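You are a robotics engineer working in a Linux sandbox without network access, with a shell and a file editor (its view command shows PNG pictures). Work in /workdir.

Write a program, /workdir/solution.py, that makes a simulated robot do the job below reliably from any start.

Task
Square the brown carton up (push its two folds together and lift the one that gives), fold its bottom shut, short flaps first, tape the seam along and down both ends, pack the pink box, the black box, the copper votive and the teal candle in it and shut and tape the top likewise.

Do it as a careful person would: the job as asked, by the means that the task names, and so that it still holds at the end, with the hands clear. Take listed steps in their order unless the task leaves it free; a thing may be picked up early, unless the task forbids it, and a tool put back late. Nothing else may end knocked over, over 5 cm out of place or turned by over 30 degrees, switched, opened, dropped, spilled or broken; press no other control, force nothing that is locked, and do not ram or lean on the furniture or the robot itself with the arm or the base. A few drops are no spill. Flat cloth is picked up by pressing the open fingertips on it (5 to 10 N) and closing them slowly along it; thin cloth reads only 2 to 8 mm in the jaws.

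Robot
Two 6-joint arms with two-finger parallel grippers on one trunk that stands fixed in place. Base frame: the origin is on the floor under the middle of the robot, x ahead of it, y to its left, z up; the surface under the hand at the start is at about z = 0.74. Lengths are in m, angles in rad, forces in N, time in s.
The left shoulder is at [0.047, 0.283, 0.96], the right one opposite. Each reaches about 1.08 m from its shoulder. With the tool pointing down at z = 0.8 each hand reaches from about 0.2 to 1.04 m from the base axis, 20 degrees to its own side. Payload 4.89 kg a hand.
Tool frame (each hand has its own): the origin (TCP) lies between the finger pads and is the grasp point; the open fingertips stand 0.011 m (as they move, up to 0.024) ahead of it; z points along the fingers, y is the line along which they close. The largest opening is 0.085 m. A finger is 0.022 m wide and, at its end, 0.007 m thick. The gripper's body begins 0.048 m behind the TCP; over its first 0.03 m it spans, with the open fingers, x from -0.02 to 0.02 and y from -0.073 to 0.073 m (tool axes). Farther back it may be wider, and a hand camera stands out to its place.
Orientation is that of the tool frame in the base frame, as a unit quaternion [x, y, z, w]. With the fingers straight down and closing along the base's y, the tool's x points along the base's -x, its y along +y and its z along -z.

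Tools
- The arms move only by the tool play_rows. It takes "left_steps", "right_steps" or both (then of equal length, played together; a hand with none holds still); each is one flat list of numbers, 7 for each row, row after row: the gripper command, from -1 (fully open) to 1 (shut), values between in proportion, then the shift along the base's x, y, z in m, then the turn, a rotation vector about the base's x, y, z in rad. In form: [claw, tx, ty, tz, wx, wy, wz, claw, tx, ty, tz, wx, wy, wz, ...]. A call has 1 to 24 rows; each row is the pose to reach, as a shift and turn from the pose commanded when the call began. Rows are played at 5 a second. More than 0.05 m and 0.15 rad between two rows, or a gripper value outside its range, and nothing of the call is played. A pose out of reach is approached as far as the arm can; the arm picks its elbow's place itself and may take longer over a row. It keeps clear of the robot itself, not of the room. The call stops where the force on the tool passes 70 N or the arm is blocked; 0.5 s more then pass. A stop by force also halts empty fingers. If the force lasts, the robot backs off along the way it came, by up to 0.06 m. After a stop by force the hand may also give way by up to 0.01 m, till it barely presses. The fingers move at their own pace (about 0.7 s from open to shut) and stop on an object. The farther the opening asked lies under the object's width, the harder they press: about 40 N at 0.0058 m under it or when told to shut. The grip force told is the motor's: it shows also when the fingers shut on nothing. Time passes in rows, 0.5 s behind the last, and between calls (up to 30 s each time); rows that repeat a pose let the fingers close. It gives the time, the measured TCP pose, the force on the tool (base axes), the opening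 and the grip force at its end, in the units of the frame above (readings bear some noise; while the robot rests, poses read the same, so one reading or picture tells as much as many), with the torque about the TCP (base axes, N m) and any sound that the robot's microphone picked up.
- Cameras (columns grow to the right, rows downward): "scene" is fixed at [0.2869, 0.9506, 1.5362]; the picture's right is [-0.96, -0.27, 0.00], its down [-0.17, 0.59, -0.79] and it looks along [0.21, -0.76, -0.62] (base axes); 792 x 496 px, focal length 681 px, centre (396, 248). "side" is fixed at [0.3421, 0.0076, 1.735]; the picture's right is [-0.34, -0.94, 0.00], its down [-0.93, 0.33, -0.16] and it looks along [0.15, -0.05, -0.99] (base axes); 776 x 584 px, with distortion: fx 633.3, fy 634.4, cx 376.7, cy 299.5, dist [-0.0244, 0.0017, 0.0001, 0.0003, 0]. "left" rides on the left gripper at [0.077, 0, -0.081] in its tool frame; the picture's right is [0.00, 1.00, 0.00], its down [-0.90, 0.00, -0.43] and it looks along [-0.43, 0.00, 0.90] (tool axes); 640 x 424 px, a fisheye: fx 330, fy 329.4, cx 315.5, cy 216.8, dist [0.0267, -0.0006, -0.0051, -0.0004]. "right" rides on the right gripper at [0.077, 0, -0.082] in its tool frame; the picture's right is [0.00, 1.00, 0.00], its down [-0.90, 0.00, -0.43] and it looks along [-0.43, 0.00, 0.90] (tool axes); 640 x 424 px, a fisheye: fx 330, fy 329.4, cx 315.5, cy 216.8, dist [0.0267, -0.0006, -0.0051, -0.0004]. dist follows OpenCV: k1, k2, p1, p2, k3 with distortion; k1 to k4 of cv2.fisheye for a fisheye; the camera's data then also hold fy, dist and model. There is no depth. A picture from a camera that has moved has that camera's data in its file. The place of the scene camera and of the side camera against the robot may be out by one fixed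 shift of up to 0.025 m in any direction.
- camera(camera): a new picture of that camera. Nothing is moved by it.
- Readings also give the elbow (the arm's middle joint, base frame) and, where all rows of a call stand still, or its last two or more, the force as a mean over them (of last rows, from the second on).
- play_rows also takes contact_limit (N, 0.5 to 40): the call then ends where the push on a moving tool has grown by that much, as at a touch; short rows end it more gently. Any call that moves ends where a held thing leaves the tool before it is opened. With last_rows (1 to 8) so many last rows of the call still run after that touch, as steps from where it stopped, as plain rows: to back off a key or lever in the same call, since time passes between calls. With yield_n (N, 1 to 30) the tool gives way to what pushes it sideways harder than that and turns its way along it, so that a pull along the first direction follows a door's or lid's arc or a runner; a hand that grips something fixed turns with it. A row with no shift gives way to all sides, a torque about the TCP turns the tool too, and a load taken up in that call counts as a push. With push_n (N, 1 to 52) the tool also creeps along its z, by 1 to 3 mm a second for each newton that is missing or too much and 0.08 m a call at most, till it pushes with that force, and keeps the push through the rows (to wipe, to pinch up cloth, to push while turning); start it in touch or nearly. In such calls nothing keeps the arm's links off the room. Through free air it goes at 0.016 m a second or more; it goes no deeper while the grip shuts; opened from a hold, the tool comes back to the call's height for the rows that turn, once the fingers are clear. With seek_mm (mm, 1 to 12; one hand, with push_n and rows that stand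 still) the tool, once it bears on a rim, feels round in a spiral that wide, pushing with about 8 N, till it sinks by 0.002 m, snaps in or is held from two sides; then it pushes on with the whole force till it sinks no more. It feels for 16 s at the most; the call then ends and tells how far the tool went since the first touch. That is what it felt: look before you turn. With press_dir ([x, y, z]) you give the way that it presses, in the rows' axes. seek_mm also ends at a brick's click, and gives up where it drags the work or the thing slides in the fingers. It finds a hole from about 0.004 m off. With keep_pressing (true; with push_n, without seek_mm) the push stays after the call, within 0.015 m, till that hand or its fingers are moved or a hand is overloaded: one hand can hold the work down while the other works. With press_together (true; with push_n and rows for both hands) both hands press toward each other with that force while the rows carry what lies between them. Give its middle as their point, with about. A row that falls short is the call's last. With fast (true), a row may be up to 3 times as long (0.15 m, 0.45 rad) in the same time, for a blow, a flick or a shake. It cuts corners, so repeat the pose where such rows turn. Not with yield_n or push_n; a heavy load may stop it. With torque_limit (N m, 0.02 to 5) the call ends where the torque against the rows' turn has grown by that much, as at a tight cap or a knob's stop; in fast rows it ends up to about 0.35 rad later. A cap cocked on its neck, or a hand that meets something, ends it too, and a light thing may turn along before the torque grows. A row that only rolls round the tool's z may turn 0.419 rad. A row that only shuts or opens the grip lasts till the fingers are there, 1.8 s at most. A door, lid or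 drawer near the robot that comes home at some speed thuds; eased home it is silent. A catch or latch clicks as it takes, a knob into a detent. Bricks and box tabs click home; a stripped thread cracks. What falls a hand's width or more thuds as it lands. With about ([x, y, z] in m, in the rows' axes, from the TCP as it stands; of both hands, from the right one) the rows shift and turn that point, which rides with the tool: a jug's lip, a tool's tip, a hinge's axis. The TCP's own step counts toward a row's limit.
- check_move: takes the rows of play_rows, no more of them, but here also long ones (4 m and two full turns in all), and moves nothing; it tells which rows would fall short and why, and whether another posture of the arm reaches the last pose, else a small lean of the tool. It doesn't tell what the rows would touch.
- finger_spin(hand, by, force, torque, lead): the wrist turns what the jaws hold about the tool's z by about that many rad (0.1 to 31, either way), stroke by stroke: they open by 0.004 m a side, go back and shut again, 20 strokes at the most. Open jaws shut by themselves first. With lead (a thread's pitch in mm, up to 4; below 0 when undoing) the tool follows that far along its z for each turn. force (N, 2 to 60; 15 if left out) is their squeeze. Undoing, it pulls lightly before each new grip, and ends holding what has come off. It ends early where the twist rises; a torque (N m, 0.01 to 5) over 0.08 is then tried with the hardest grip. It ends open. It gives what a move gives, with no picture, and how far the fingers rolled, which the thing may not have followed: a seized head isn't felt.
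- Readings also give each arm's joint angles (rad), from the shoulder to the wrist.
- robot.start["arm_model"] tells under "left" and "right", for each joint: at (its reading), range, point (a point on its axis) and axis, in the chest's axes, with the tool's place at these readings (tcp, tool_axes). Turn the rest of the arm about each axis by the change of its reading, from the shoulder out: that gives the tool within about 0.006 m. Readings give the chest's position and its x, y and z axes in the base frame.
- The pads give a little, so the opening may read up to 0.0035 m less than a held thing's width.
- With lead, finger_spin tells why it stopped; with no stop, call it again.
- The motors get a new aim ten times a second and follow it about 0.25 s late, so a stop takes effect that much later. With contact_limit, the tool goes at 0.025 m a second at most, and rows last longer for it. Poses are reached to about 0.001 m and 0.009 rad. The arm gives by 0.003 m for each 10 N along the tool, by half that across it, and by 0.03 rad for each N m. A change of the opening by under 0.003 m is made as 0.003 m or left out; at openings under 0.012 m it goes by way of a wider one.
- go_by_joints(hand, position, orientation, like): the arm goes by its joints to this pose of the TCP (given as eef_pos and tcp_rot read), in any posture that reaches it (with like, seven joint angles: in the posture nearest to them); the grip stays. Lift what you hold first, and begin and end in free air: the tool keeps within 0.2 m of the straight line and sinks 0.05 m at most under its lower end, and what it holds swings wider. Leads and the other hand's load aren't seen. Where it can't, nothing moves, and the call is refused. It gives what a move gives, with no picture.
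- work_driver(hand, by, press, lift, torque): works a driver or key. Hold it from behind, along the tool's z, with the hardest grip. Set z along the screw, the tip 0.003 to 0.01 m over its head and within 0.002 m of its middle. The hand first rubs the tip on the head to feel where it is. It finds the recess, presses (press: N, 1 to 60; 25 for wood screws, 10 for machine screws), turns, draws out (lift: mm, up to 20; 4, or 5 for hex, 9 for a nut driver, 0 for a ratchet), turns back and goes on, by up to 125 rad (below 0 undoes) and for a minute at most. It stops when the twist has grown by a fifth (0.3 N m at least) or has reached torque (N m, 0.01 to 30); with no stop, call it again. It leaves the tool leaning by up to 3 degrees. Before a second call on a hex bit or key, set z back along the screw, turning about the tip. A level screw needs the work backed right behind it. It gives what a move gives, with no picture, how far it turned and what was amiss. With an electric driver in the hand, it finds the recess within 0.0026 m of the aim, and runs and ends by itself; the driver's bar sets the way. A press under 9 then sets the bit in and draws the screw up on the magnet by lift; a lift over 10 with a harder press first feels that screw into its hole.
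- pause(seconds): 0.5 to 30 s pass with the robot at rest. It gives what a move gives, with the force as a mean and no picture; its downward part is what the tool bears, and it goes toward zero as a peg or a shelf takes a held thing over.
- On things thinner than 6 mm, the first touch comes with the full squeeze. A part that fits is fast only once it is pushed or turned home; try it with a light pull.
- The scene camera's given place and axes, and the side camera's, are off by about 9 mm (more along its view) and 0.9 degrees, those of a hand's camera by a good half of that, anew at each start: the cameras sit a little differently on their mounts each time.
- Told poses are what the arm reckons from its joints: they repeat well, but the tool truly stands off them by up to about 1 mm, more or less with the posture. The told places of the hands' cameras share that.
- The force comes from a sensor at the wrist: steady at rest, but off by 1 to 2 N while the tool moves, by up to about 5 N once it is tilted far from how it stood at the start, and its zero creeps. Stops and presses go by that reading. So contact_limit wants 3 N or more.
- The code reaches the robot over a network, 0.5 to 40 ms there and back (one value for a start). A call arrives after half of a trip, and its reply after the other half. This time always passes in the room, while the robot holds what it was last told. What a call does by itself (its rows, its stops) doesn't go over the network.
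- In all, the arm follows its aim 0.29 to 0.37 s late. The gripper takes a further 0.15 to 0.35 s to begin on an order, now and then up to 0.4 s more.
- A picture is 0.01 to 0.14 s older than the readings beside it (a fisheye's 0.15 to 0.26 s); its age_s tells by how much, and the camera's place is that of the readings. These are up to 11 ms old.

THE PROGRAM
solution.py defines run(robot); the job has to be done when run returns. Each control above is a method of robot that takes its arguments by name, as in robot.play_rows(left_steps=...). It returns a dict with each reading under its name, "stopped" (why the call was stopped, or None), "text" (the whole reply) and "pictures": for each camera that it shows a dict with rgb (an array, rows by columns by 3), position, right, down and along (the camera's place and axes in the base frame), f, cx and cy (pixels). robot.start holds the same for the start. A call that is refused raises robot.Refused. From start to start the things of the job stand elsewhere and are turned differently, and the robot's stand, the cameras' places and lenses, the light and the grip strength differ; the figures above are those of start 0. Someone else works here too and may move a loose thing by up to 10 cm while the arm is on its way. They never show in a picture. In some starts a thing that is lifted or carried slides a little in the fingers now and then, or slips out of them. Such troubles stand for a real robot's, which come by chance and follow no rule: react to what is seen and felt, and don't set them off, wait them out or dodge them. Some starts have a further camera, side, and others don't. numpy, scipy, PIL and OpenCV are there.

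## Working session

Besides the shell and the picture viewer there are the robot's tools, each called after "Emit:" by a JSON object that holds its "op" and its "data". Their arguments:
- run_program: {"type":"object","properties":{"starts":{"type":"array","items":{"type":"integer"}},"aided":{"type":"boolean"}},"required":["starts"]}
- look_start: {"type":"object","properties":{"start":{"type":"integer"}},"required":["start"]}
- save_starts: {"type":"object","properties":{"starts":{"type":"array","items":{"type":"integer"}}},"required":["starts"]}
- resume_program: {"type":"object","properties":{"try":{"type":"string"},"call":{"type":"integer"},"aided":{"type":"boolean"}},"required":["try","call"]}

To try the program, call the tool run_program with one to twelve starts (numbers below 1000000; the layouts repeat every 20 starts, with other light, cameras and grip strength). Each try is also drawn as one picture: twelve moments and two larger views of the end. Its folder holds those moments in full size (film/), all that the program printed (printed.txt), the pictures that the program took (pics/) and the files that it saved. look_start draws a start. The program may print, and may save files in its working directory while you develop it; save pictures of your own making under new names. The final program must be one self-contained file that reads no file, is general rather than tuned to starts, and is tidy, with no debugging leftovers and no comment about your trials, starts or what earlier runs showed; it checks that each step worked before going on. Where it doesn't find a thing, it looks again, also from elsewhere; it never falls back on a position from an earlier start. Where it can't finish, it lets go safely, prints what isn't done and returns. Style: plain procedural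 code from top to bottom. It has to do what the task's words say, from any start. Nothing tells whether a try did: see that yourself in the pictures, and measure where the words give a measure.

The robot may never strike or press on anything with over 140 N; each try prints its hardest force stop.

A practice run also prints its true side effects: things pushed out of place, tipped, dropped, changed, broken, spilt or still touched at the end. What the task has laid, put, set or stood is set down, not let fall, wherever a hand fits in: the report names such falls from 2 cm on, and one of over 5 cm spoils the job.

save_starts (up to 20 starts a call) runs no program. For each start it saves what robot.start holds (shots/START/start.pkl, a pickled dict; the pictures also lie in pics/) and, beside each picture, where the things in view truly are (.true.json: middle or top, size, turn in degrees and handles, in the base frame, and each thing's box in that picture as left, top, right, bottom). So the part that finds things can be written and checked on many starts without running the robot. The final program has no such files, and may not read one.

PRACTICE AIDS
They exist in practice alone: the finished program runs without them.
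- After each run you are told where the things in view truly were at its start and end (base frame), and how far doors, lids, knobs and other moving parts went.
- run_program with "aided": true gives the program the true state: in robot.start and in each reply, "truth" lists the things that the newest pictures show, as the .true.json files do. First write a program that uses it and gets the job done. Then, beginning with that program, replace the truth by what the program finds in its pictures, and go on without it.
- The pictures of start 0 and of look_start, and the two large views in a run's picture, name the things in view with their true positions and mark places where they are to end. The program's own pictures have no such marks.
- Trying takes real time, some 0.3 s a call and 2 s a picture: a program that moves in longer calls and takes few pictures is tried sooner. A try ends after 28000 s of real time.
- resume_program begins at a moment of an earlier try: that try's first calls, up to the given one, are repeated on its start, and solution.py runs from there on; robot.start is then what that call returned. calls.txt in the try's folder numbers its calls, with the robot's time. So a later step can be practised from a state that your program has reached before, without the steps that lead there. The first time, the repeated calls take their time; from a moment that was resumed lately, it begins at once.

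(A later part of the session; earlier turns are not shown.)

Emit:
{"op": "run_program", "data": {"starts": [640,641,642,643,645,647,648,653], "aided": true}}

```text
start 640: the program ran to its end; ended at 554 s after 233 calls; force stops 0; side effects: none; picture: runs/079_start640/film.png
truly, at the start (base frame, m): brown carton middle [0.545, 0.16, 0.742], turned -90.0 degrees; pink box middle [0.465, -0.274, 0.763], turned 117.0 degrees; brown carton inside top [0.5, 0.16, 0.823], turned -90.0 degrees; black box middle [0.645, -0.255, 0.757], turned 0.0 degrees; copper votive middle [0.512, -0.15, 0.771], turned 135.0 degrees; teal candle middle [0.559, -0.283, 0.773], turned 24.0 degrees; red tape gun middle [0.549, 0.374, 0.769], turned 10.0 degrees; brown carton left top flap middle [0.632, 0.185, 0.748], turned to 0.0 degrees (shut 90.0, open 0.0); brown carton left wall middle [0.545, 0.185, 0.748], turned to 2.0 degrees (shut 90.0, open 0.0); brown carton front top flap middle [0.636, 0.16, 0.742], turned to 0.0 degrees (shut 90.0, open 0.0); video lamp switch middle [0.8, -0.502, 1.033], slid to 0.008 (shut 0.0, open 0.008); brown carton left bottom flap middle [0.458, 0.185, 0.748], turned to 0.0 degrees (shut 90.0, open 0.0); brown carton front bottom flap middle [0.454, 0.16, 0.742], turned to 0.0 degrees (shut 90.0, open 0.0); carton leaflet middle [0.884, 0.08, 0.873], turned -90.0 degrees; brown carton right wall middle [0.545, -0.025, 0.745], turned to 2.0 degrees (shut 90.0, open 0.0); brown carton right top flap middle [0.632, -0.025, 0.745], turned to -0.0 degrees (shut 90.0, open 0.0)
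truly, at the end (base frame, m): brown carton middle [0.502, 0.119, 0.871], turned -163.0 degrees; pink box middle [0.465, -0.274, 0.763], turned 117.0 degrees; brown carton inside top [0.526, 0.041, 0.916], turned -163.0 degrees; black box middle [0.645, -0.255, 0.757], turned 0.0 degrees; copper votive middle [0.391, -0.186, 0.771], turned -149.0 degrees; teal candle middle [0.554, -0.17, 0.773], turned -45.0 degrees; brown carton left bottom flap middle [0.586, 0.061, 0.919], turned to 88.7 degrees (shut 90.0, open 0.0); brown carton front bottom flap middle [0.511, 0.088, 0.947], turned to 52.7 degrees (shut 90.0, open 0.0); brown carton back bottom flap middle [0.536, -0.008, 0.947], turned to 52.7 degrees (shut 90.0, open 0.0); brown carton left wall middle [0.626, 0.072, 0.871], turned to 87.9 degrees (shut 90.0, open 0.0); brown carton right bottom flap middle [0.461, 0.019, 0.919], turned to 88.8 degrees (shut 90.0, open 0.0); brown carton back wall middle [0.545, -0.038, 0.871], turned to 92.1 degrees (shut 90.0, open 0.0); brown carton right wall middle [0.422, 0.008, 0.871], turned to 87.9 degrees (shut 90.0, open 0.0); brown carton left top flap middle [0.626, 0.072, 0.784], turned to -0.0 degrees (shut 90.0, open 0.0); red tape gun middle [0.547, 0.189, 0.827], turned -1.0 degrees; brown carton front top flap middle [0.502, 0.118, 0.78], turned to 1.6 degrees (shut 90.0, open 0.0)
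truly, parts that move: brown carton left top flap turns from 90 (shut) to 0 (open) degrees: 0 at the start, 0 to 0 on the way, -0 at the end; brown carton left wall turns from 90 (shut) to 0 (open) degrees: 2 at the start, 2 to 135 on the way, 87.9 at the end; brown carton front top flap turns from 90 (shut) to 0 (open) degrees: 0 at the start, 0 to 2.7 on the way, 1.6 at the end; video lamp switch slides from 0 (shut) to 8 (open) mm: 8 at the start, 8 to 8 on the way, 8 at the end; brown carton left bottom flap turns from 90 (shut) to 0 (open) degrees: 0 at the start, -0.3 to 93 on the way, 88.7 at the end; brown carton front bottom flap turns from 90 (shut) to 0 (open) degrees: 0 at the start, 0 to 90.3 on the way, 52.7 at the end; brown carton right wall turns from 90 (shut) to 0 (open) degrees: 2 at the start, 2 to 135 on the way, 87.9 at the end; brown carton right top flap turns from 90 (shut) to 0 (open) degrees: -0 at the start, -0 to -0 on the way, -0 at the end
FAILED 4 tape its bottom Stuck('the gun is not to be found') t=545

start 641: the program ran to its end; ended at 380 s after 146 calls; force stops 0; side effects: order votive was dropped, not set down; copper votive was let fall 11 cm into its place; picture: runs/079_start641/film.png
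truly, at the start (base frame, m): pink box middle [0.548, -0.093, 0.763], turned -123.0 degrees; brown carton inside top [0.572, 0.257, 0.823], turned -100.0 degrees; black box middle [0.68, -0.137, 0.757], turned -122.0 degrees; copper votive middle [0.75, -0.015, 0.771], turned 84.0 degrees; teal candle middle [0.431, -0.128, 0.773], turned 147.0 degrees; brown carton left bottom flap middle [0.535, 0.289, 0.748], turned to 0.0 degrees (shut 90.0, open 0.0); brown carton front bottom flap middle [0.526, 0.265, 0.742], turned to 0.0 degrees (shut 90.0, open 0.0); brown carton left wall middle [0.621, 0.274, 0.748], turned to 2.0 degrees (shut 90.0, open 0.0); brown carton right wall middle [0.584, 0.067, 0.745], turned to 2.0 degrees (shut 90.0, open 0.0); brown carton back wall middle [0.589, 0.092, 0.751], turned to 178.0 degrees (shut 90.0, open 0.0); brown carton right bottom flap middle [0.498, 0.082, 0.745], turned to -0.0 degrees (shut 90.0, open 0.0); red tape gun middle [0.607, 0.477, 0.769], turned 10.0 degrees; brown carton right top flap middle [0.67, 0.052, 0.745], turned to -0.0 degrees (shut 90.0, open 0.0); brown carton back bottom flap middle [0.499, 0.108, 0.751], turned to 0.0 degrees (shut 90.0, open 0.0); brown carton back top flap middle [0.679, 0.076, 0.751], turned to 0.0 degrees (shut 90.0, open 0.0); brown carton left top flap middle [0.707, 0.259, 0.748], turned to 0.0 degrees (shut 90.0, open 0.0)
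truly, at the end (base frame, m): pink box middle [0.526, -0.171, 0.763], turned -60.0 degrees; brown carton inside top [0.572, 0.257, 0.824], turned -100.0 degrees; black box middle [0.675, -0.14, 0.757], turned -180.0 degrees; copper votive middle [0.769, 0.058, 0.765], turned 27.0 degrees; teal candle middle [0.404, -0.17, 0.773], turned 167.0 degrees; brown carton right top flap middle [0.67, 0.052, 0.744], turned to -0.1 degrees (shut 90.0, open 0.0); brown carton back top flap middle [0.678, 0.076, 0.751], turned to 0.5 degrees (shut 90.0, open 0.0); brown carton right wall middle [0.583, 0.067, 0.745], turned to 2.0 degrees (shut 90.0, open 0.0); brown carton back wall middle [0.588, 0.092, 0.751], turned to 178.0 degrees (shut 90.0, open 0.0); brown carton back bottom flap middle [0.498, 0.108, 0.751], turned to 0.0 degrees (shut 90.0, open 0.0); video lamp middle [0.741, -0.5, 0.513], turned 90.0 degrees; brown carton front top flap middle [0.706, 0.233, 0.742], turned to 0.0 degrees (shut 90.0, open 0.0); carton leaflet middle [0.897, 0.216, 0.873], turned -92.0 degrees; brown carton left top flap middle [0.707, 0.259, 0.748], turned to 0.0 degrees (shut 90.0, open 0.0)
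truly, parts that move: brown carton left bottom flap turns from 90 (shut) to 0 (open) degrees: 0 at the start, 0 to 0 on the way, 0 at the end; brown carton front bottom flap turns from 90 (shut) to 0 (open) degrees: 0 at the start, 0 to 0 on the way, -0 at the end; brown carton left wall turns from 90 (shut) to 0 (open) degrees: 2 at the start, 2 to 2 on the way, 2 at the end; brown carton right wall turns from 90 (shut) to 0 (open) degrees: 2 at the start, 2 to 2 on the way, 2 at the end; brown carton back wall turns from 90 (shut) to 0 (open) degrees: 178 at the start, 178 to 178 on the way, 178 at the end; brown carton right bottom flap turns from 90 (shut) to 0 (open) degrees: -0 at the start, -0 to -0 on the way, -0 at the end; brown carton right top flap turns from 90 (shut) to 0 (open) degrees: -0 at the start, -0.1 to -0 on the way, -0.1 at the end; brown carton back bottom flap turns from 90 (shut) to 0 (open) degrees: 0 at the start, 0 to 0 on the way, 0 at the end
FAILED 1 square Stuck('no place to work at') t=343

start 642: the program ran to its end; ended at 139 s after 60 calls; force stops 0; side effects: none; picture: runs/079_start642/film.png
truly, at the start (base frame, m): brown carton middle [0.486, 0.236, 0.742], turned -76.0 degrees; pink box middle [0.396, -0.12, 0.763], turned -102.0 degrees; brown carton inside top [0.443, 0.225, 0.823], turned -76.0 degrees; black box middle [0.608, -0.044, 0.757], turned 19.0 degrees; copper votive middle [0.309, -0.079, 0.771], turned 149.0 degrees; teal candle middle [0.306, -0.25, 0.773], turned 167.0 degrees; brown carton left top flap middle [0.565, 0.281, 0.748], turned to 0.0 degrees (shut 90.0, open 0.0); brown carton front top flap middle [0.575, 0.258, 0.742], turned to 0.0 degrees (shut 90.0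, open 0.0); brown carton left wall middle [0.48, 0.26, 0.748], turned to 2.0 degrees (shut 90.0, open 0.0); brown carton back wall middle [0.525, 0.081, 0.751], turned to 178.0 degrees (shut 90.0, open 0.0); brown carton right bottom flap middle [0.446, 0.035, 0.745], turned to -0.0 degrees (shut 90.0, open 0.0); red tape gun middle [0.473, 0.454, 0.769], turned 3.0 degrees; brown carton back bottom flap middle [0.436, 0.058, 0.751], turned to 0.0 degrees (shut 90.0, open 0.0); brown carton back top flap middle [0.613, 0.103, 0.751], turned to 0.0 degrees (shut 90.0, open 0.0); carton leaflet middle [0.82, 0.023, 0.873], turned -88.0 degrees; brown carton left bottom flap middle [0.395, 0.239, 0.748], turned to 0.0 degrees (shut 90.0, open 0.0)
truly, at the end (base frame, m): brown carton middle [0.486, 0.236, 0.742], turned -76.0 degrees; pink box middle [0.396, -0.12, 0.763], turned -102.0 degrees; brown carton inside top [0.443, 0.225, 0.823], turned -76.0 degrees; black box middle [0.608, -0.044, 0.757], turned 19.0 degrees; copper votive middle [0.33, -0.058, 0.765], turned 135.0 degrees; teal candle middle [0.347, -0.207, 0.764], turned 135.0 degrees; brown carton right bottom flap middle [0.446, 0.035, 0.745], turned to -0.0 degrees (shut 90.0, open 0.0); brown carton back bottom flap middle [0.436, 0.058, 0.751], turned to 0.0 degrees (shut 90.0, open 0.0); brown carton back wall middle [0.525, 0.081, 0.751], turned to 178.0 degrees (shut 90.0, open 0.0); brown carton front bottom flap middle [0.397, 0.214, 0.742], turned to 0.0 degrees (shut 90.0, open 0.0); brown carton left bottom flap middle [0.395, 0.239, 0.748], turned to 0.0 degrees (shut 90.0, open 0.0); brown carton back top flap middle [0.613, 0.103, 0.751], turned to 0.0 degrees (shut 90.0, open 0.0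); brown carton left wall middle [0.48, 0.26, 0.748], turned to 2.0 degrees (shut 90.0, open 0.0); brown carton front top flap middle [0.575, 0.258, 0.742], turned to 0.0 degrees (shut 90.0, open 0.0); brown carton left top flap middle [0.565, 0.281, 0.748], turned to 0.0 degrees (shut 90.0, open 0.0)
truly, parts that move: brown carton left top flap turns from 90 (shut) to 0 (open) degrees: 0 at the start, 0 to 0 on the way, 0 at the end; brown carton front top flap turns from 90 (shut) to 0 (open) degrees: 0 at the start, 0 to 0 on the way, 0 at the end; brown carton left wall turns from 90 (shut) to 0 (open) degrees: 2 at the start, 2 to 2 on the way, 2 at the end; brown carton back wall turns from 90 (shut) to 0 (open) degrees: 178 at the start, 178 to 178 on the way, 178 at the end; brown carton right bottom flap turns from 90 (shut) to 0 (open) degrees: -0 at the start, -0 to -0 on the way, -0 at the end; brown carton back bottom flap turns from 90 (shut) to 0 (open) degrees: 0 at the start, 0 to 0 on the way, 0 at the end; brown carton back top flap turns from 90 (shut) to 0 (open) degrees: 0 at the start, 0 to 0 on the way, 0 at the end; brown carton left bottom flap turns from 90 (shut) to 0 (open) degrees: 0 at the start, 0 to 0 on the way, 0 at the end
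FAILED 1 square Stuck('leaving the copper votive: out of reach') t=131

start 643: the program ran to its end; ended at 209 s after 78 calls; force stops 0; side effects: none; picture: runs/079_start643/film.png
truly, at the start (base frame, m): brown carton middle [0.78, 0.169, 0.742], turned -106.0 degrees; pink box middle [0.733, -0.266, 0.763], turned -21.0 degrees; brown carton inside top [0.737, 0.182, 0.823], turned -106.0 degrees; black box middle [0.557, -0.133, 0.757], turned 46.0 degrees; copper votive middle [0.558, 0.082, 0.771], turned 176.0 degrees; teal candle middle [0.467, 0.052, 0.773], turned 100.0 degrees; brown carton back bottom flap middle [0.647, 0.042, 0.751], turned to 0.0 degrees (shut 90.0, open 0.0); brown carton left bottom flap middle [0.703, 0.218, 0.748], turned to 0.0 degrees (shut 90.0, open 0.0); brown carton back wall middle [0.735, 0.016, 0.751], turned to 178.0 degrees (shut 90.0, open 0.0); brown carton front bottom flap middle [0.692, 0.195, 0.742], turned to 0.0 degrees (shut 90.0, open 0.0); brown carton back top flap middle [0.822, -0.01, 0.751], turned to 0.0 degrees (shut 90.0, open 0.0); brown carton left wall middle [0.787, 0.193, 0.748], turned to 2.0 degrees (shut 90.0, open 0.0)
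truly, at the end (base frame, m): brown carton middle [0.78, 0.169, 0.742], turned -106.0 degrees; pink box middle [0.733, -0.266, 0.763], turned -21.0 degrees; brown carton inside top [0.737, 0.182, 0.823], turned -106.0 degrees; black box middle [0.557, -0.133, 0.757], turned 46.0 degrees; copper votive middle [0.558, 0.142, 0.765], turned 180.0 degrees; teal candle middle [0.516, 0.016, 0.764], turned -165.0 degrees; brown carton back bottom flap middle [0.647, 0.042, 0.751], turned to 0.0 degrees (shut 90.0, open 0.0); brown carton back wall middle [0.735, 0.016, 0.751], turned to 178.0 degrees (shut 90.0, open 0.0); brown carton front bottom flap middle [0.692, 0.195, 0.742], turned to 0.0 degrees (shut 90.0, open 0.0); brown carton back top flap middle [0.822, -0.01, 0.751], turned to 0.0 degrees (shut 90.0, open 0.0); brown carton left bottom flap middle [0.703, 0.218, 0.748], turned to 0.0 degrees (shut 90.0, open 0.0); brown carton left wall middle [0.787, 0.193, 0.748], turned to 2.0 degrees (shut 90.0, open 0.0); brown carton front top flap middle [0.867, 0.144, 0.742], turned to 0.0 degrees (shut 90.0, open 0.0); brown carton left top flap middle [0.871, 0.169, 0.748], turned to 0.0 degrees (shut 90.0, open 0.0)
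truly, parts that move: brown carton back bottom flap turns from 90 (shut) to 0 (open) degrees: 0 at the start, 0 to 0 on the way, 0 at the end; brown carton left bottom flap turns from 90 (shut) to 0 (open) degrees: 0 at the start, 0 to 0 on the way, 0 at the end; brown carton back wall turns from 90 (shut) to 0 (open) degrees: 178 at the start, 178 to 178 on the way, 178 at the end; brown carton front bottom flap turns from 90 (shut) to 0 (open) degrees: 0 at the start, 0 to 0 on the way, 0 at the end; brown carton back top flap turns from 90 (shut) to 0 (open) degrees: 0 at the start, 0 to 0 on the way, 0 at the end; brown carton left wall turns from 90 (shut) to 0 (open) degrees: 2 at the start, 2 to 2 on the way, 2 at the end; video lamp switch slides from 0 (shut) to 8 (open) mm: 8 at the start, 8 to 8 on the way, 8 at the end; brown carton front top flap turns from 90 (shut) to 0 (open) degrees: 0 at the start, 0 to 0 on the way, 0 at the end
FAILED 1 square Stuck('no place to work at') t=172

start 645: the program ran to its end; ended at 657 s after 292 calls; force stops 0; side effects: none; picture: runs/079_start645/film.png
truly, at the start (base frame, m): brown carton middle [0.495, 0.26, 0.742], turned -90.0 degrees; pink box middle [0.611, -0.085, 0.763], turned -166.0 degrees; brown carton inside top [0.45, 0.26, 0.823], turned -90.0 degrees; black box middle [0.465, -0.051, 0.757], turned 179.0 degrees; copper votive middle [0.5, -0.142, 0.771], turned -64.0 degrees; teal candle middle [0.411, -0.194, 0.773], turned -132.0 degrees; red tape gun middle [0.499, 0.474, 0.769], turned 10.0 degrees; brown carton right top flap middle [0.582, 0.075, 0.745], turned to -0.0 degrees (shut 90.0, open 0.0); brown carton right wall middle [0.495, 0.075, 0.745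], turned to 2.0 degrees (shut 90.0, open 0.0); brown carton back top flap middle [0.586, 0.1, 0.751], turned to 0.0 degrees (shut 90.0, open 0.0); brown carton back wall middle [0.495, 0.1, 0.751], turned to 178.0 degrees (shut 90.0, open 0.0); brown carton right bottom flap middle [0.408, 0.075, 0.745], turned to -0.0 degrees (shut 90.0, open 0.0); brown carton back bottom flap middle [0.404, 0.1, 0.751], turned to 0.0 degrees (shut 90.0, open 0.0); brown carton left wall middle [0.495, 0.285, 0.748], turned to 2.0 degrees (shut 90.0, open 0.0); brown carton left top flap middle [0.582, 0.285, 0.748], turned to 0.0 degrees (shut 90.0, open 0.0); video lamp switch middle [0.75, -0.402, 1.033], slid to 0.008 (shut 0.0, open 0.008)
truly, at the end (base frame, m): brown carton middle [0.48, 0.161, 0.871], turned -155.0 degrees; pink box middle [0.631, -0.109, 0.763], turned -90.0 degrees; brown carton inside top [0.514, 0.087, 0.916], turned -155.0 degrees; black box middle [0.735, -0.111, 0.757], turned 90.0 degrees; copper votive middle [0.542, -0.171, 0.771], turned -150.0 degrees; teal candle middle [0.375, -0.142, 0.773], turned -27.0 degrees; brown carton front bottom flap middle [0.497, 0.124, 0.922], turned to 90.2 degrees (shut 90.0, open 0.0); brown carton right bottom flap middle [0.452, 0.056, 0.918], turned to 89.9 degrees (shut 90.0, open 0.0); brown carton back bottom flap middle [0.526, 0.047, 0.922], turned to 90.2 degrees (shut 90.0, open 0.0); brown carton left bottom flap middle [0.571, 0.115, 0.918], turned to 89.9 degrees (shut 90.0, open 0.0); brown carton right wall middle [0.415, 0.04, 0.871], turned to 87.7 degrees (shut 90.0, open 0.0); brown carton back wall middle [0.543, 0.01, 0.871], turned to 92.3 degrees (shut 90.0, open 0.0); brown carton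 left wall middle [0.608, 0.131, 0.871], turned to 87.7 degrees (shut 90.0, open 0.0); brown carton front top flap middle [0.48, 0.16, 0.78], turned to 1.2 degrees (shut 90.0, open 0.0); brown carton right top flap middle [0.415, 0.04, 0.784], turned to -0.0 degrees (shut 90.0, open 0.0); brown carton back top flap middle [0.543, 0.011, 0.78], turned to 1.9 degrees (shut 90.0, open 0.0)
truly, parts that move: brown carton right top flap turns from 90 (shut) to 0 (open) degrees: -0 at the start, -0 to -0 on the way, -0 at the end; brown carton right wall turns from 90 (shut) to 0 (open) degrees: 2 at the start, 2 to 90 on the way, 87.7 at the end; brown carton back top flap turns from 90 (shut) to 0 (open) degrees: 0 at the start, -0.1 to 1.9 on the way, 1.9 at the end; brown carton back wall turns from 90 (shut) to 0 (open) degrees: 178 at the start, 45 to 178 on the way, 92.3 at the end; brown carton right bottom flap turns from 90 (shut) to 0 (open) degrees: -0 at the start, -0.1 to 92.8 on the way, 89.9 at the end; brown carton back bottom flap turns from 90 (shut) to 0 (open) degrees: 0 at the start, 0 to 90.3 on the way, 90.2 at the end; brown carton left wall turns from 90 (shut) to 0 (open) degrees: 2 at the start, 2 to 135 on the way, 87.7 at the end; brown carton left top flap turns from 90 (shut) to 0 (open) degrees: 0 at the start, 0 to 0 on the way, -0 at the end
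done 4 t=657

start 647: the program ran to its end; ended at 531 s after 234 calls; force stops 0; side effects: none; picture: runs/079_start647/film.png
truly, at the start (base frame, m): brown carton middle [0.518, 0.171, 0.742], turned -82.0 degrees; pink box middle [0.69, -0.16, 0.763], turned 61.0 degrees; brown carton inside top [0.474, 0.165, 0.823], turned -82.0 degrees; black box middle [0.519, -0.198, 0.757], turned 173.0 degrees; copper votive middle [0.383, -0.11, 0.771], turned -23.0 degrees; teal candle middle [0.543, -0.12, 0.773], turned 170.0 degrees; video lamp switch middle [0.75, -0.452, 1.033], slid to 0.008 (shut 0.0, open 0.008); red tape gun middle [0.525, 0.44, 0.769], turned 17.0 degrees; brown carton left top flap middle [0.601, 0.208, 0.748], turned to 0.0 degrees (shut 90.0, open 0.0); brown carton left wall middle [0.514, 0.196, 0.748], turned to 2.0 degrees (shut 90.0, open 0.0); brown carton front top flap middle [0.608, 0.184, 0.742], turned to 0.0 degrees (shut 90.0, open 0.0); brown carton right top flap middle [0.631, 0.0, 0.745], turned to -0.0 degrees (shut 90.0, open 0.0); brown carton left bottom flap middle [0.428, 0.184, 0.748], turned to 0.0 degrees (shut 90.0, open 0.0); brown carton back top flap middle [0.631, 0.026, 0.751], turned to 0.0 degrees (shut 90.0, open 0.0); brown carton right wall middle [0.544, -0.012, 0.745], turned to 2.0 degrees (shut 90.0, open 0.0); brown carton front bottom flap middle [0.428, 0.158, 0.742], turned to 0.0 degrees (shut 90.0, open 0.0)
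truly, at the end (base frame, m): brown carton middle [0.48, 0.134, 0.871], turned -161.0 degrees; pink box middle [0.69, -0.16, 0.763], turned 61.0 degrees; brown carton inside top [0.507, 0.057, 0.916], turned -161.0 degrees; black box middle [0.519, -0.198, 0.757], turned 173.0 degrees; copper votive middle [0.375, -0.125, 0.771], turned -119.0 degrees; teal candle middle [0.613, -0.231, 0.773], turned 4.0 degrees; brown carton front bottom flap middle [0.494, 0.095, 0.922], turned to 89.9 degrees (shut 90.0, open 0.0); brown carton right bottom flap middle [0.442, 0.033, 0.918], turned to 89.9 degrees (shut 90.0, open 0.0); brown carton back bottom flap middle [0.515, 0.016, 0.922], turned to 90.2 degrees (shut 90.0, open 0.0); brown carton left bottom flap middle [0.566, 0.079, 0.918], turned to 89.9 degrees (shut 90.0, open 0.0); brown carton right wall middle [0.403, 0.021, 0.871], turned to 87.7 degrees (shut 90.0, open 0.0); brown carton back wall middle [0.528, -0.023, 0.871], turned to 92.3 degrees (shut 90.0, open 0.0); brown carton left wall middle [0.605, 0.09, 0.871], turned to 87.7 degrees (shut 90.0, open 0.0); brown carton front top flap middle [0.481, 0.133, 0.78], turned to 1.3 degrees (shut 90.0, open 0.0); brown carton right top flap middle [0.403, 0.021, 0.784], turned to -0.0 degrees (shut 90.0, open 0.0); brown carton back top flap middle [0.528, -0.022, 0.78], turned to 1.4 degrees (shut 90.0, open 0.0)
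truly, parts that move: video lamp switch slides from 0 (shut) to 8 (open) mm: 8 at the start, 8 to 8 on the way, 8 at the end; brown carton left top flap turns from 90 (shut) to 0 (open) degrees: 0 at the start, 0 to 0 on the way, -0 at the end; brown carton left wall turns from 90 (shut) to 0 (open) degrees: 2 at the start, 2 to 135 on the way, 87.7 at the end; brown carton front top flap turns from 90 (shut) to 0 (open) degrees: 0 at the start, 0 to 3.3 on the way, 1.3 at the end; brown carton right top flap turns from 90 (shut) to 0 (open) degrees: -0 at the start, -0 to -0 on the way, -0 at the end; brown carton left bottom flap turns from 90 (shut) to 0 (open) degrees: 0 at the start, -0.4 to 92 on the way, 89.9 at the end; brown carton back top flap turns from 90 (shut) to 0 (open) degrees: 0 at the start, -0.5 to 1.4 on the way, 1.4 at the end; brown carton right wall turns from 90 (shut) to 0 (open) degrees: 2 at the start, 2 to 90 on the way, 87.7 at the end
done 4 t=530

start 648: the program ran to its end; ended at 737 s after 317 calls; force stops 0; side effects: order votive was dropped, not set down; copper votive was let fall 6 cm into its place; picture: runs/079_start648/film.png
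truly, at the start (base frame, m): brown carton middle [0.445, 0.21, 0.742], turned -90.0 degrees; pink box middle [0.531, -0.113, 0.763], turned 18.0 degrees; brown carton inside top [0.4, 0.21, 0.823], turned -90.0 degrees; black box middle [0.521, -0.215, 0.757], turned -92.0 degrees; copper votive middle [0.287, -0.189, 0.771], turned 3.0 degrees; teal candle middle [0.637, -0.169, 0.773], turned -4.0 degrees; brown carton back top flap middle [0.536, 0.05, 0.751], turned to 0.0 degrees (shut 90.0, open 0.0); brown carton back wall middle [0.445, 0.05, 0.751], turned to 178.0 degrees (shut 90.0, open 0.0); carton leaflet middle [0.784, 0.13, 0.873], turned -90.0 degrees; brown carton left top flap middle [0.532, 0.235, 0.748], turned to 0.0 degrees (shut 90.0, open 0.0); red tape gun middle [0.449, 0.424, 0.769], turned 10.0 degrees; brown carton front top flap middle [0.536, 0.21, 0.742], turned to 0.0 degrees (shut 90.0, open 0.0); video lamp switch middle [0.7, -0.452, 1.033], slid to 0.008 (shut 0.0, open 0.008); brown carton right bottom flap middle [0.358, 0.025, 0.745], turned to -0.0 degrees (shut 90.0, open 0.0); brown carton back bottom flap middle [0.354, 0.05, 0.751], turned to 0.0 degrees (shut 90.0, open 0.0); brown carton left wall middle [0.445, 0.235, 0.748], turned to 2.0 degrees (shut 90.0, open 0.0)
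truly, at the end (base frame, m): brown carton middle [0.403, 0.081, 0.871], turned -162.0 degrees; pink box middle [0.63, -0.2, 0.763], turned -180.0 degrees; brown carton inside top [0.428, 0.003, 0.916], turned -162.0 degrees; black box middle [0.521, -0.215, 0.757], turned -92.0 degrees; copper votive middle [0.343, -0.199, 0.771], turned 8.0 degrees; teal candle middle [0.63, -0.08, 0.773], turned 55.0 degrees; brown carton front bottom flap middle [0.416, 0.042, 0.922], turned to 90.1 degrees (shut 90.0, open 0.0); brown carton right bottom flap middle [0.363, -0.02, 0.918], turned to 89.9 degrees (shut 90.0, open 0.0); brown carton back bottom flap middle [0.435, -0.038, 0.922], turned to 90.2 degrees (shut 90.0, open 0.0); brown carton left bottom flap middle [0.488, 0.024, 0.918], turned to 89.9 degrees (shut 90.0, open 0.0); brown carton right wall middle [0.324, -0.031, 0.871], turned to 87.7 degrees (shut 90.0, open 0.0); brown carton back wall middle [0.447, -0.077, 0.871], turned to 92.3 degrees (shut 90.0, open 0.0); brown carton left wall middle [0.527, 0.035, 0.871], turned to 87.7 degrees (shut 90.0, open 0.0); brown carton front top flap middle [0.404, 0.08, 0.78], turned to 1.3 degrees (shut 90.0, open 0.0); brown carton right top flap middle [0.324, -0.03, 0.784], turned to 0.0 degrees (shut 90.0, open 0.0); brown carton back top flap middle [0.447, -0.076, 0.78], turned to 1.9 degrees (shut 90.0, open 0.0)
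truly, parts that move: brown carton back top flap turns from 90 (shut) to 0 (open) degrees: 0 at the start, 0 to 2.5 on the way, 1.9 at the end; brown carton back wall turns from 90 (shut) to 0 (open) degrees: 178 at the start, 45 to 178 on the way, 92.3 at the end; brown carton left top flap turns from 90 (shut) to 0 (open) degrees: 0 at the start, 0 to 0 on the way, -0 at the end; brown carton front top flap turns from 90 (shut) to 0 (open) degrees: 0 at the start, -1.1 to 2.6 on the way, 1.3 at the end; video lamp switch slides from 0 (shut) to 8 (open) mm: 8 at the start, 8 to 8 on the way, 8 at the end; brown carton right bottom flap turns from 90 (shut) to 0 (open) degrees: -0 at the start, -0.4 to 91.8 on the way, 89.9 at the end; brown carton back bottom flap turns from 90 (shut) to 0 (open) degrees: 0 at the start, -1.8 to 90.3 on the way, 90.2 at the end; brown carton left wall turns from 90 (shut) to 0 (open) degrees: 2 at the start, 2 to 135 on the way, 87.7 at the end
done 4 t=736

start 653: the program ran to its end; ended at 535 s after 230 calls; force stops 0; side effects: none; picture: runs/079_start653/film.png
truly, at the start (base frame, m): brown carton middle [0.435, 0.209, 0.742], turned -98.0 degrees; pink box middle [0.363, -0.145, 0.763], turned 100.0 degrees; brown carton inside top [0.391, 0.216, 0.823], turned -98.0 degrees; black box middle [0.456, -0.171, 0.757], turned 153.0 degrees; copper votive middle [0.282, -0.101, 0.771], turned 170.0 degrees; teal candle middle [0.646, -0.05, 0.773], turned 29.0 degrees; red tape gun middle [0.517, 0.424, 0.769], turned -1.0 degrees; brown carton left top flap middle [0.525, 0.222, 0.748], turned to 0.0 degrees (shut 90.0, open 0.0); brown carton left wall middle [0.438, 0.234, 0.748], turned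 to 2.0 degrees (shut 90.0, open 0.0); brown carton front top flap middle [0.525, 0.196, 0.742], turned to 0.0 degrees (shut 90.0, open 0.0); brown carton back top flap middle [0.502, 0.038, 0.751], turned to 0.0 degrees (shut 90.0, open 0.0); brown carton right top flap middle [0.494, 0.014, 0.745], turned to -0.0 degrees (shut 90.0, open 0.0); brown carton left bottom flap middle [0.352, 0.247, 0.748], turned to 0.0 degrees (shut 90.0, open 0.0); brown carton front bottom flap middle [0.344, 0.223, 0.742], turned to 0.0 degrees (shut 90.0, open 0.0); brown carton back wall middle [0.412, 0.051, 0.751], turned to 178.0 degrees (shut 90.0, open 0.0); brown carton right wall middle [0.408, 0.026, 0.745], turned to 2.0 degrees (shut 90.0, open 0.0)
truly, at the end (base frame, m): brown carton middle [0.47, 0.131, 0.871], turned -158.0 degrees; pink box middle [0.363, -0.145, 0.763], turned 100.0 degrees; brown carton inside top [0.501, 0.055, 0.916], turned -158.0 degrees; black box middle [0.456, -0.171, 0.757], turned 153.0 degrees; copper votive middle [0.283, -0.102, 0.771], turned 171.0 degrees; teal candle middle [0.69, -0.14, 0.773], turned 11.0 degrees; brown carton front bottom flap middle [0.485, 0.093, 0.922], turned to 90.2 degrees (shut 90.0, open 0.0); brown carton right bottom flap middle [0.437, 0.028, 0.918], turned to 89.9 degrees (shut 90.0, open 0.0); brown carton back bottom flap middle [0.51, 0.014, 0.922], turned to 90.2 degrees (shut 90.0, open 0.0); brown carton left bottom flap middle [0.559, 0.08, 0.918], turned to 89.9 degrees (shut 90.0, open 0.0); brown carton right wall middle [0.398, 0.014, 0.871], turned to 87.6 degrees (shut 90.0, open 0.0); brown carton back wall middle [0.525, -0.023, 0.871], turned to 92.4 degrees (shut 90.0, open 0.0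); brown carton left wall middle [0.597, 0.093, 0.871], turned to 87.6 degrees (shut 90.0, open 0.0); brown carton front top flap middle [0.471, 0.13, 0.78], turned to 1.4 degrees (shut 90.0, open 0.0); brown carton right top flap middle [0.398, 0.015, 0.784], turned to 0.0 degrees (shut 90.0, open 0.0); brown carton back top flap middle [0.524, -0.022, 0.78], turned to 1.5 degrees (shut 90.0, open 0.0)
truly, parts that move: brown carton left top flap turns from 90 (shut) to 0 (open) degrees: 0 at the start, 0 to 0 on the way, -0 at the end; brown carton left wall turns from 90 (shut) to 0 (open) degrees: 2 at the start, 2 to 135 on the way, 87.6 at the end; brown carton front top flap turns from 90 (shut) to 0 (open) degrees: 0 at the start, -0.2 to 3.1 on the way, 1.4 at the end; brown carton back top flap turns from 90 (shut) to 0 (open) degrees: 0 at the start, 0 to 1.6 on the way, 1.5 at the end; brown carton right top flap turns from 90 (shut) to 0 (open) degrees: -0 at the start, -0 to -0 on the way, 0 at the end; brown carton left bottom flap turns from 90 (shut) to 0 (open) degrees: 0 at the start, -2.3 to 92.1 on the way, 89.9 at the end; brown carton front bottom flap turns from 90 (shut) to 0 (open) degrees: 0 at the start, 0 to 90.3 on the way, 90.2 at the end; brown carton back wall turns from 90 (shut) to 0 (open) degrees: 178 at the start, 45 to 178 on the way, 92.4 at the end
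done 4 t=534
```

```bash
cd /workdir && for s in 640 641 642 643 645 647 648 653; do echo == $s; ./lg 079_start$s 1 4 | grep -E "EXP|laying|standing gun|(votive|candle) lying \[|parking|doubted \['|Stuck|thud|held thing|set down|out of reach" | cut -c1-130 | sed 's/copper //;s/teal //;s/0.740 | //' | grep -v "EXP stand" | awk '{printf "%s;", $0} END {print ""}' | cut -c1-2400; done
```

```text
== 640
 28.6 candle lying [ 0.566 -0.278 217.906] 0.909 0.388 0.0 6.0; 49.1 set down -0.0; 53.0 EXP lay candle down (0.516 -0.200 0.764 | 45.0) [ 0.707 -0.707 0. ]; 61.1 candle lying [ 0.541 -0.224 135.083] 0.718 0.917 4.286 0.296; 61.1 doubted ['candle']; 68.8 candle lying [ 0.539 -0.222 314.908] 0.751 0.983 8.972 12.0; 82.6 r[539,-222,886] F0,0,0 o44 @ 7 (right hand): the held thing left the tool; 86.6 candle lying [ 0.528 -0.223 136.229] 0.676 0.898 4.067 0.155; 86.6 doubted ['candle']; 94.2 candle lying [ 0.527 -0.221 314.301] 0.748 0.986 8.696 11.989; 100.3 candle lying [ 0.528 -0.223 136.298] 0.753 0.894 4.125 0.948; 100.3 doubted ['candle']; 108.0 candle lying [ 0.527 -0.221 315.755] 0.775 0.984 8.839 12.0; 122.3 EXP hard 6 32; 135.0 set down -0.0; 138.9 EXP lay candle down (0.571 -0.232 0.764 | -105.0) [-0.966 0.259 0. ]; 140.8 EXP toppled candle; 147.4 candle lying [ 0.547 -0.226 -13.199] 0.673 0.984 8.201 6.0; 152.0 votive lying [ 0.522 -0.158 320.179] 0.883 0.669 6.0 0.114; 152.0 doubted ['candle']; 158.4 candle lying [ 0.548 -0.226 163.139] 0.721 0.984 12.0 9.171; 163.1 votive lying [ 0.514 -0.162 275.96 ] 0.882 0.597 6.0 0.0; 183.1 set down -0.002; 187.0 EXP lay votive down (0.477 -0.185 0.765 | -120.0) [-0.866 0.5 0. ]; 189.4 votive lying [ 0.452 -0.17 149.823] 0.538 0.764 0.0 1.575; 198.3 EXP hard 0 25; 209.8 set down -0.001; 213.7 EXP lay votive down (0.428 -0.148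 0.765 | 45.0) [ 0.707 -0.707 0. ]; 215.6 EXP toppled votive; 221.4 votive lying [ 0.449 -0.175 313.515] 0.667 0.889 6.0 0.077; 221.4 parking votive (0.390 -0.185 30.0); 246.8 votive lying [ 0.449 -0.174 315.86 ] 0.804 0.88 6.0 0.0; 269.3 set down 0.002; 273.0 parking candle (0.690 -0.170 -150.0); 281.8 candle lying [ 0.548 -0.226 165.546] 0.818 0.943 6.0 5.0; 304.1 set down -0.0; 332.4 r[546,-27,903] F0,-1,2 o51 @ 7 (right hand): the held thing left the tool; 502.0 standing gun [ 0.563 0.188 -0.85 25.129] 0.421 0.395; 507.5 standing gun [ 0.568 0.238 176.966 34.715] 0.481 0.305; 514.6 standing gun [ 0.544 0.155 -113.389 1.366] 0.209 0.194; 520.0 standing gun [ 0.587 0.235 84.292 4.62 ] 0.354 0.461; 525.2 standing gun [ 0.572 0.128 66.29 22.75 ] 0.374 0.194; 532.4 standing gun [ 0.566 0.239 179.114 22.933] 0.517 0.44; 538.3 standing gun [ 0.565 0.187 -0.713 20.244] 0.385 0.427; 544.8 standing gun [ 0.543 0.062 42.632 23.161] 0.473 0.467; raise Stuck('the %s is not to be found' % ('carton' i
== 641
 26.7 candle lying [ 0.438 -0.133 135.357] 0.898 0.344 6.0 0.0; 46.2 set down 0.001; 50.0 EXP lay candle down (0.422 -0.137 0.764 | -75.0) [-0.966 -0.259 0. ]; 54.0 candle lying [ 0.378 -0.147 193.191] 0.731 0.784 1.966 3.767; 54.0 doubted ['candle']; 59.9 candle lying [ 0.389 -0.144 195.582] 0.613 0.99 8.527 12.0; 72.0 EXP hard 0 291; 79.7 set down -0.001; 83.5 EXP lay candle down (0.467 -0.037 0.764 | -30.0) [-0.5 -0.866 0. ]; 85.3 EXP toppled candle; 89.6 candle lying [ 0.452 -0.063 239.917] 0.607 0.99 10.487 12.0; 94.5 votive lying [ 0.792 -0.002 72.474] 0.502 0.768 0.0 6.0; 114.6 set down 0.002; 118.4 EXP lay votive down (0.802 -0.053 0.765 | -90.0) [-1. 0. 0.]; 126.1 votive lying [ 0.768 -0.056 181.801] 0.766 0.676 5.697 1.006; 126.1 doubted ['votive']; 133.6 votive lying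 [ 0.769 -0.055 178.094] 0.78 0.913 0.031 11.427; 147.3 EXP hard 63 152; 156.5 set down -0.001; 160.1 EXP lay votive down (0.783 -0.023 0.765 | 15.0) [ 0.259 -0.966 0. ]; 161.8 EXP toppled votive; 166.8 votive lying [ 0.79 -0.052 285.156] 0.776 0.935 11.979 0.564; 166.8 parking pink box (0.525 -0.170 -60.0); 214.9 set down -0.0; 218.7 parking candle (0.405 -0.170 -60.0); 222.8 candle lying [ 0.452 -0.063 239.598] 0.656 0.976 4.725 6.0; 244.6 set down -0.003; 248.3 parking black box (0.675 -0.140 0.0); 268.6 set down -0.001; 272.3 parking votive (0.780 -0.019 0.765 | -0.0); 276.4 votive lying [ 0.791 -0.053 285.882] 0.875 0.686 5.885 0.496; 276.4 doubted ['votive']; 282.3 votive lying [ 0.791 -0.053 285.044] 0.784 0.802 12.0 0.611; 292.7 r[790,-54,890] F0,0,0 o47 heard: thud | @ 7 (right hand): the held thing left the tool; 296.4 votive lying [ 0.768 0.06 118.707] 0.484 0.856 0.139 5.997; 296.4 doubted ['votive']; 302.1 votive lying [ 0.766 0.062 119.261] 0.51 0.905 0.134 10.752; 302.1 parking black box (0.675 -0.140 0.0); 309.6 doubted ['votive']; 315.1 votive lying [ 0.768 0.06 118.31 ] 0.616 0.923 0.145 9.0; 339.4 set down -0.0; raise Stuck('no place to work at');<run_path>.Stuck: no place to work at;
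== 642
 27.4 candle lying [ 0.291 -0.252 0.151] 0.907 0.485 6.0 0.0; 46.0 set down -0.001; 49.8 EXP lay candle down (0.343 -0.184 0.764 | 45.0) [ 0.707 -0.707 0. ]; 57.9 candle lying [ 0.368 -0.207 135.271] 0.704 0.879 4.0 0.202; 57.9 doubted ['candle']; 65.3 candle lying [ 0.366 -0.206 315.002] 0.78 0.988 8.871 12.0; 79.6 EXP hard 35 56; 88.2 set down 0.0; 92.0 EXP lay candle down (0.370 -0.184 0.764 | -45.0) [-0.707 -0.707 0. ]; 93.9 EXP toppled candle; 103.6 candle lying [ 0.348 -0.207 222.945] 0.541 0.979 4.489 12.0; 108.5 votive lying [ 0.31 -0.091 274.432] 0.884 0.65 6.0 0.0; 128.5 set down 0.001; 131.3 r[315,-73,783] F0,0,-1 o58 right hand out of reach,approached as far as the arm can: row 2 (row 2: the arm would meet the r; trace('EXP lay',name,put_down(T),T,T[:3,2]); raise Stuck('%s: %s' % (doing,stop));<run_path>.Stuck: leaving the votive: out of reach;
== 643
 28.5 candle lying [ 0.488 0.057 15.995] 0.574 0.599 6.0 6.0; 49.7 set down 0.003; 53.6 EXP lay candle down (0.523 0.042 0.764 | -30.0) [-0.5 -0.866 0. ]; 61.4 candle lying [ 0.507 0.013 240.108] 0.671 0.975 4.537 6.0; 70.3 EXP hard 9 221; 80.3 set down 0.0; 84.2 EXP lay candle down (0.515 -0.018 0.764 | -165.0) [-0.259 0.966 0. ]; 86.0 EXP toppled candle; 93.5 candle lying [ 0.516 0.015 103.002] 0.739 0.99 12.0 9.329; 98.1 votive lying [ 0.568 0.083 192.027] 0.467 0.737 5.998 2.879; 118.2 set down 0.002; 122.1 EXP lay votive down (0.588 0.144 0.765 | -90.0) [-1. 0. 0.]; 129.8 votive lying [ 0.554 0.147 179.22 ] 0.785 0.639 6.0 0.032; 129.8 doubted ['votive']; 136.5 votive lying [ 0.554 0.146 180.576] 0.649 0.823 12.0 0.734; 149.5 EXP hard 2 58; 158.1 set down 0.0; 161.8 EXP lay votive down (0.557 0.113 0.765 | 180.0) [0. 1. 0.]; 163.6 EXP toppled votive; 171.6 votive lying [ 0.557 0.142 92.932] 0.523 0.875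 0.227 5.218; raise Stuck('no place to work at');<run_path>.Stuck: no place to work at;
== 645
 27.6 candle lying [ 0.402 -0.201 0.252] 0.909 0.451 6.0 0.0; 47.9 set down -0.002; 51.8 EXP lay candle down (0.430 -0.140 0.764 | -0.0) [-0. -1. 0.]; 55.6 candle lying [ 0.43 -0.174 269.691] 0.791 0.852 4.154 6.0; 70.4 candle lying [ 0.431 -0.173 270.033] 0.62 0.903 4.04 5.223; 78.0 EXP no grasp; 79.8 EXP toppled candle; 87.7 candle lying [ 0.43 -0.173 269.432] 0.677 0.991 9.029 11.994; 92.7 votive lying [ 0.511 -0.149 314.092] 0.882 0.586 5.881 0.0; 112.4 set down -0.001; 116.3 EXP lay votive down (0.580 -0.158 0.765 | -45.0) [-0.707 -0.707 0. ]; 118.8 votive lying [ 0.558 -0.184 231.817] 0.76 0.537 6.0 0.555; 118.8 doubted ['votive']; 124.2 votive lying [ 0.558 -0.184 224.354] 0.717 0.764 11.975 0.075; 135.4 r[558,-183,847] F0,0,0 o47 @ 5 (right hand): the held thing left the tool; 139.6 votive lying [ 0.566 -0.2 270.487] 0.83 0.57 6.0 0.0; 139.6 doubted ['votive']; 145.3 votive lying [ 0.553 -0.188 224.359] 0.687 0.796 11.927 0.109; 158.0 EXP hard 0 64; 166.4 set down -0.0; 170.3 EXP lay votive down (0.545 -0.156 0.765 | -120.0) [-0.866 0.5 0. ]; 172.2 EXP toppled votive; 178.4 votive lying [ 0.521 -0.136 151.122] 0.579 0.828 0.0 11.591; 178.4 parking pink box (0.630 -0.110 -90.0); 223.6 set down -0.001; 227.3 parking candle (0.375 -0.140 0.0); 234.2 candle lying [ 0.431 -0.185 89.768] 0.662 0.8 1.956 0.318; 234.2 doubted ['candle']; 243.3 candle lying [ 0.43 -0.174 270.929] 0.647 0.979 8.547 11.862; 271.6 set down 0.006; 275.5 parking votive (0.540 -0.170 150.0); 284.8 votive lying [ 0.521 -0.134 148.907] 0.632 0.625 0.0 3.957; 284.8 doubted ['votive']; 292.4 votive lying [ 0.519 -0.135 149.246] 0.609 0.907 0.014 11.994; 304.1 r[512,-132,887] F0,0,0 o47 @ 7 (right hand): the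 held thing left the tool; 307.9 votive lying [ 0.618 -0.191 354.271] 0.827 0.715 5.98 0.0; 307.9 doubted ['votive']; 315.2 votive lying [ 0.612 -0.14 75.35 ] 0.635 0.555 0.0 10.491; 319.9 votive lying [ 0.614 -0.159 70.212] 0.705 0.612 0.0 6.0; 336.2 set down -0.001; 340.0 parking black box (0.735 -0.110 90.0); 359.2 set down -0.0; 396.0 r[511,99,882] F0,-1,2 o50 @ 12 (right hand): the held thing left the tool; 643.7 l[450,447,940] F1,0,0 o12 @ 12 (left hand): the held thing left the tool;
== 647
 29.5 candle lying [ 0.538 -0.133 86.423] 0.909 0.407 6.0 0.0; 38.1 EXP no target; 44.3 set down 0.0; 50.1 EXP toppled candle; 55.5 candle lying [ 0.542 -0.113 285.754] 0.525 0.55 9.754 11.488; 60.1 votive lying [ 0.38 -0.125 260.375] 0.909 0.588 6.0 0.0; 79.5 set down 0.0; 83.1 EXP lay votive down (0.373 -0.078 0.765 | -105.0) [-0.966 0.259 0. ]; 85.5 votive lying [ 0.343 -0.073 163.262] 0.509 0.72 0.0 5.777; 85.5 doubted ['votive']; 92.5 votive lying [ 0.341 -0.073 166.821] 0.596 0.892 11.811 0.205; 105.7 EXP hard 17 203; 114.2 set down -0.001; 118.0 EXP lay votive down (0.379 -0.123 0.765 | -30.0) [-0.5 -0.866 0. ]; 119.8 EXP toppled votive; 123.8 votive lying [ 0.363 -0.15 240.305] 0.77 0.805 12.0 0.215; 123.8 parking candle (0.615 -0.230 30.0); 151.1 candle lying [ 0.551 -0.13 124.99 ] 0.614 0.535 6.0 0.0; 171.4 set down 0.0; 175.5 parking votive (0.376 -0.125 0.765 | -90.0); 183.1 votive lying [ 0.363 -0.15 239.592] 0.891 0.759 5.977 0.0; 203.0 set down -0.0; 226.7 r[544,-6,901] F-2,0,2 o51 @ 8 (right hand): the held thing left the tool; 233.2 r[542,6,897] F-1,2,2 o50 @ 4 (right hand): the held thing left the tool; 240.9 parking votive (0.375 -0.125 -150.0); 252.5 votive lying [ 0.35 -0.129 168.931] 0.834 0.554 0.0 0.619; 252.5 doubted ['votive']; 259.2 votive lying [ 0.345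 -0.127 181.296] 0.451 0.849 11.997 0.262; 288.0 set down 0.002;
== 648
 27.1 candle lying [ 0.645 -0.174 142.639] 0.908 0.326 6.0 0.0; 53.3 set down -0.001; 57.3 EXP lay candle down (0.664 -0.156 0.764 | -15.0) [-0.259 -0.966 0. ]; 60.7 candle lying [ 0.656 -0.189 256.861] 0.861 0.901 4.057 6.0; 75.9 EXP hard 129 400; 84.2 set down 0.0; 88.2 EXP lay candle down (0.667 -0.100 0.764 | -75.0) [-0.966 -0.259 0. ]; 90.2 EXP toppled candle; 95.3 candle lying [ 0.634 -0.108 194.34 ] 0.714 0.985 7.998 12.0; 100.2 votive lying [ 0.282 -0.204 255.305] 0.894 0.677 6.0 0.0; 124.5 set down -0.001; 128.5 EXP lay votive down (0.372 -0.144 0.765 | -120.0) [-0.866 0.5 0. ]; 131.0 votive lying [ 0.346 -0.129 146.676] 0.488 0.677 0.008 0.365; 131.0 doubted ['votive']; 138.6 votive lying [ 0.344 -0.128 149.144] 0.659 0.872 0.05 11.767; 154.2 EXP hard 92 249; 163.3 set down 0.0; 167.3 EXP lay votive down (0.361 -0.142 0.765 | -30.0) [-0.5 -0.866 0. ]; 169.2 EXP toppled votive; 173.7 votive lying [ 0.345 -0.167 244.109] 0.478 0.727 4.402 0.0; 173.7 parking pink box (0.630 -0.200 0.0); 196.1 doubted ['candle']; 201.3 candle lying [ 0.635 -0.108 192.419] 0.706 0.989 8.097 12.0; 218.3 doubted ['pink box']; 233.3 doubted ['votive']; 238.9 votive lying [ 0.344 -0.171 236.903] 0.737 0.771 11.982 1.014; 263.4 set down 0.008; 267.4 parking candle (0.420 -0.185 -120.0); 275.2 candle lying [ 0.625 -0.111 194.352] 0.665 0.732 1.345 6.0; 275.2 doubted ['candle']; 281.9 candle lying [ 0.634 -0.107 195.258] 0.719 0.988 8.513 12.0; 313.5 set down 0.001; 354.0 r[470,48,879] F0,0,1 o50 @ 12 (right hand): the held thing left the tool; 359.9 r[474,20,898] F0,0,1 o50 @ 4 (right hand): the held thing left the tool; 368.0 parking votive (0.360 -0.154 0.765 | -0.0); 377.1 votive lying [ 0.344 -0.17 240.536] 0.716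 0.704 1.814 0.15; 377.1 doubted ['votive']; 382.5 votive lying [ 0.344 -0.17 242.638] 0.662 0.835 7.261 0.367; 405.0 set down -0.001; 440.8 parking votive (0.345 -0.200 -150.0); 454.0 votive lying [ 0.359 -0.185 272.82 ] 0.737 0.66 1.875 0.0; 454.0 doubted ['votive']; 463.2 votive lying [ 0.358 -0.185 268.261] 0.554 0.786 4.087 0.23; 485.5 r[358,-193,888] F0,-1,0 o44 @ 7 (right hand): the held thing left the tool; 489.8 votive lying [ 0.36 -0.145 281.454] 0.697 0.576 6.0 0.677; 489.8 doubted ['votive']; 498.9 votive lying [ 0.361 -0.139 246.311] 0.598 0.527 9.75 2.85; 502.5 votive lying [ 0.362 -0.137 249.909] 0.362 0.708 5.658 3.138; 523.5 r[338,-203,815] F1,1,-
== 653
 29.1 candle lying [ 0.673 -0.047 7.19 ] 0.679 0.847 0.0 0.0; 29.1 doubted ['candle']; 35.3 candle lying [ 0.645 -0.049 112.493] 0.53 0.611 11.266 11.085; 65.0 set down 0.002; 68.8 EXP lay candle down (0.572 -0.082 0.764 | 75.0) [ 0.966 -0.259 0. ]; 71.3 candle lying [ 0.603 -0.092 344.949] 0.852 0.896 4.0 6.0; 81.6 EXP hard 84 653; 91.1 set down -0.001; 94.9 EXP lay candle down (0.696 -0.143 0.764 | 165.0) [0.259 0.966 0. ]; 96.8 EXP toppled candle; 101.2 candle lying [ 0.705 -0.112 75.072] 0.838 0.989 9.0 8.436; 105.7 votive lying [ 0.279 -0.113 260.955] 0.819 0.757 5.994 0.0; 120.6 EXP no target; 126.8 set down 0.001; 132.5 EXP toppled votive; 137.9 votive lying [ 0.304 -0.081 350.525] 0.545 0.764 12.0 0.0; 137.9 parking candle (0.691 -0.141 0.764 | -30.0); 165.9 candle lying [ 0.705 -0.112 73.242] 0.796 0.91 6.0 5.0; 197.6 set down -0.0; 234.4 r[473,12,900] F0,-1,1 o60 @ 8 (right hand): the held thing left the tool; 240.9 r[470,29,895] F0,0,1 o50 @ 3 (right hand): the held thing left the tool; 249.0 parking candle (0.690 -0.140 90.0); 259.8 candle lying [ 0.672 -0.173 240.548] 0.658 0.903 3.543 6.0;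 288.9 set down 0.003;
```

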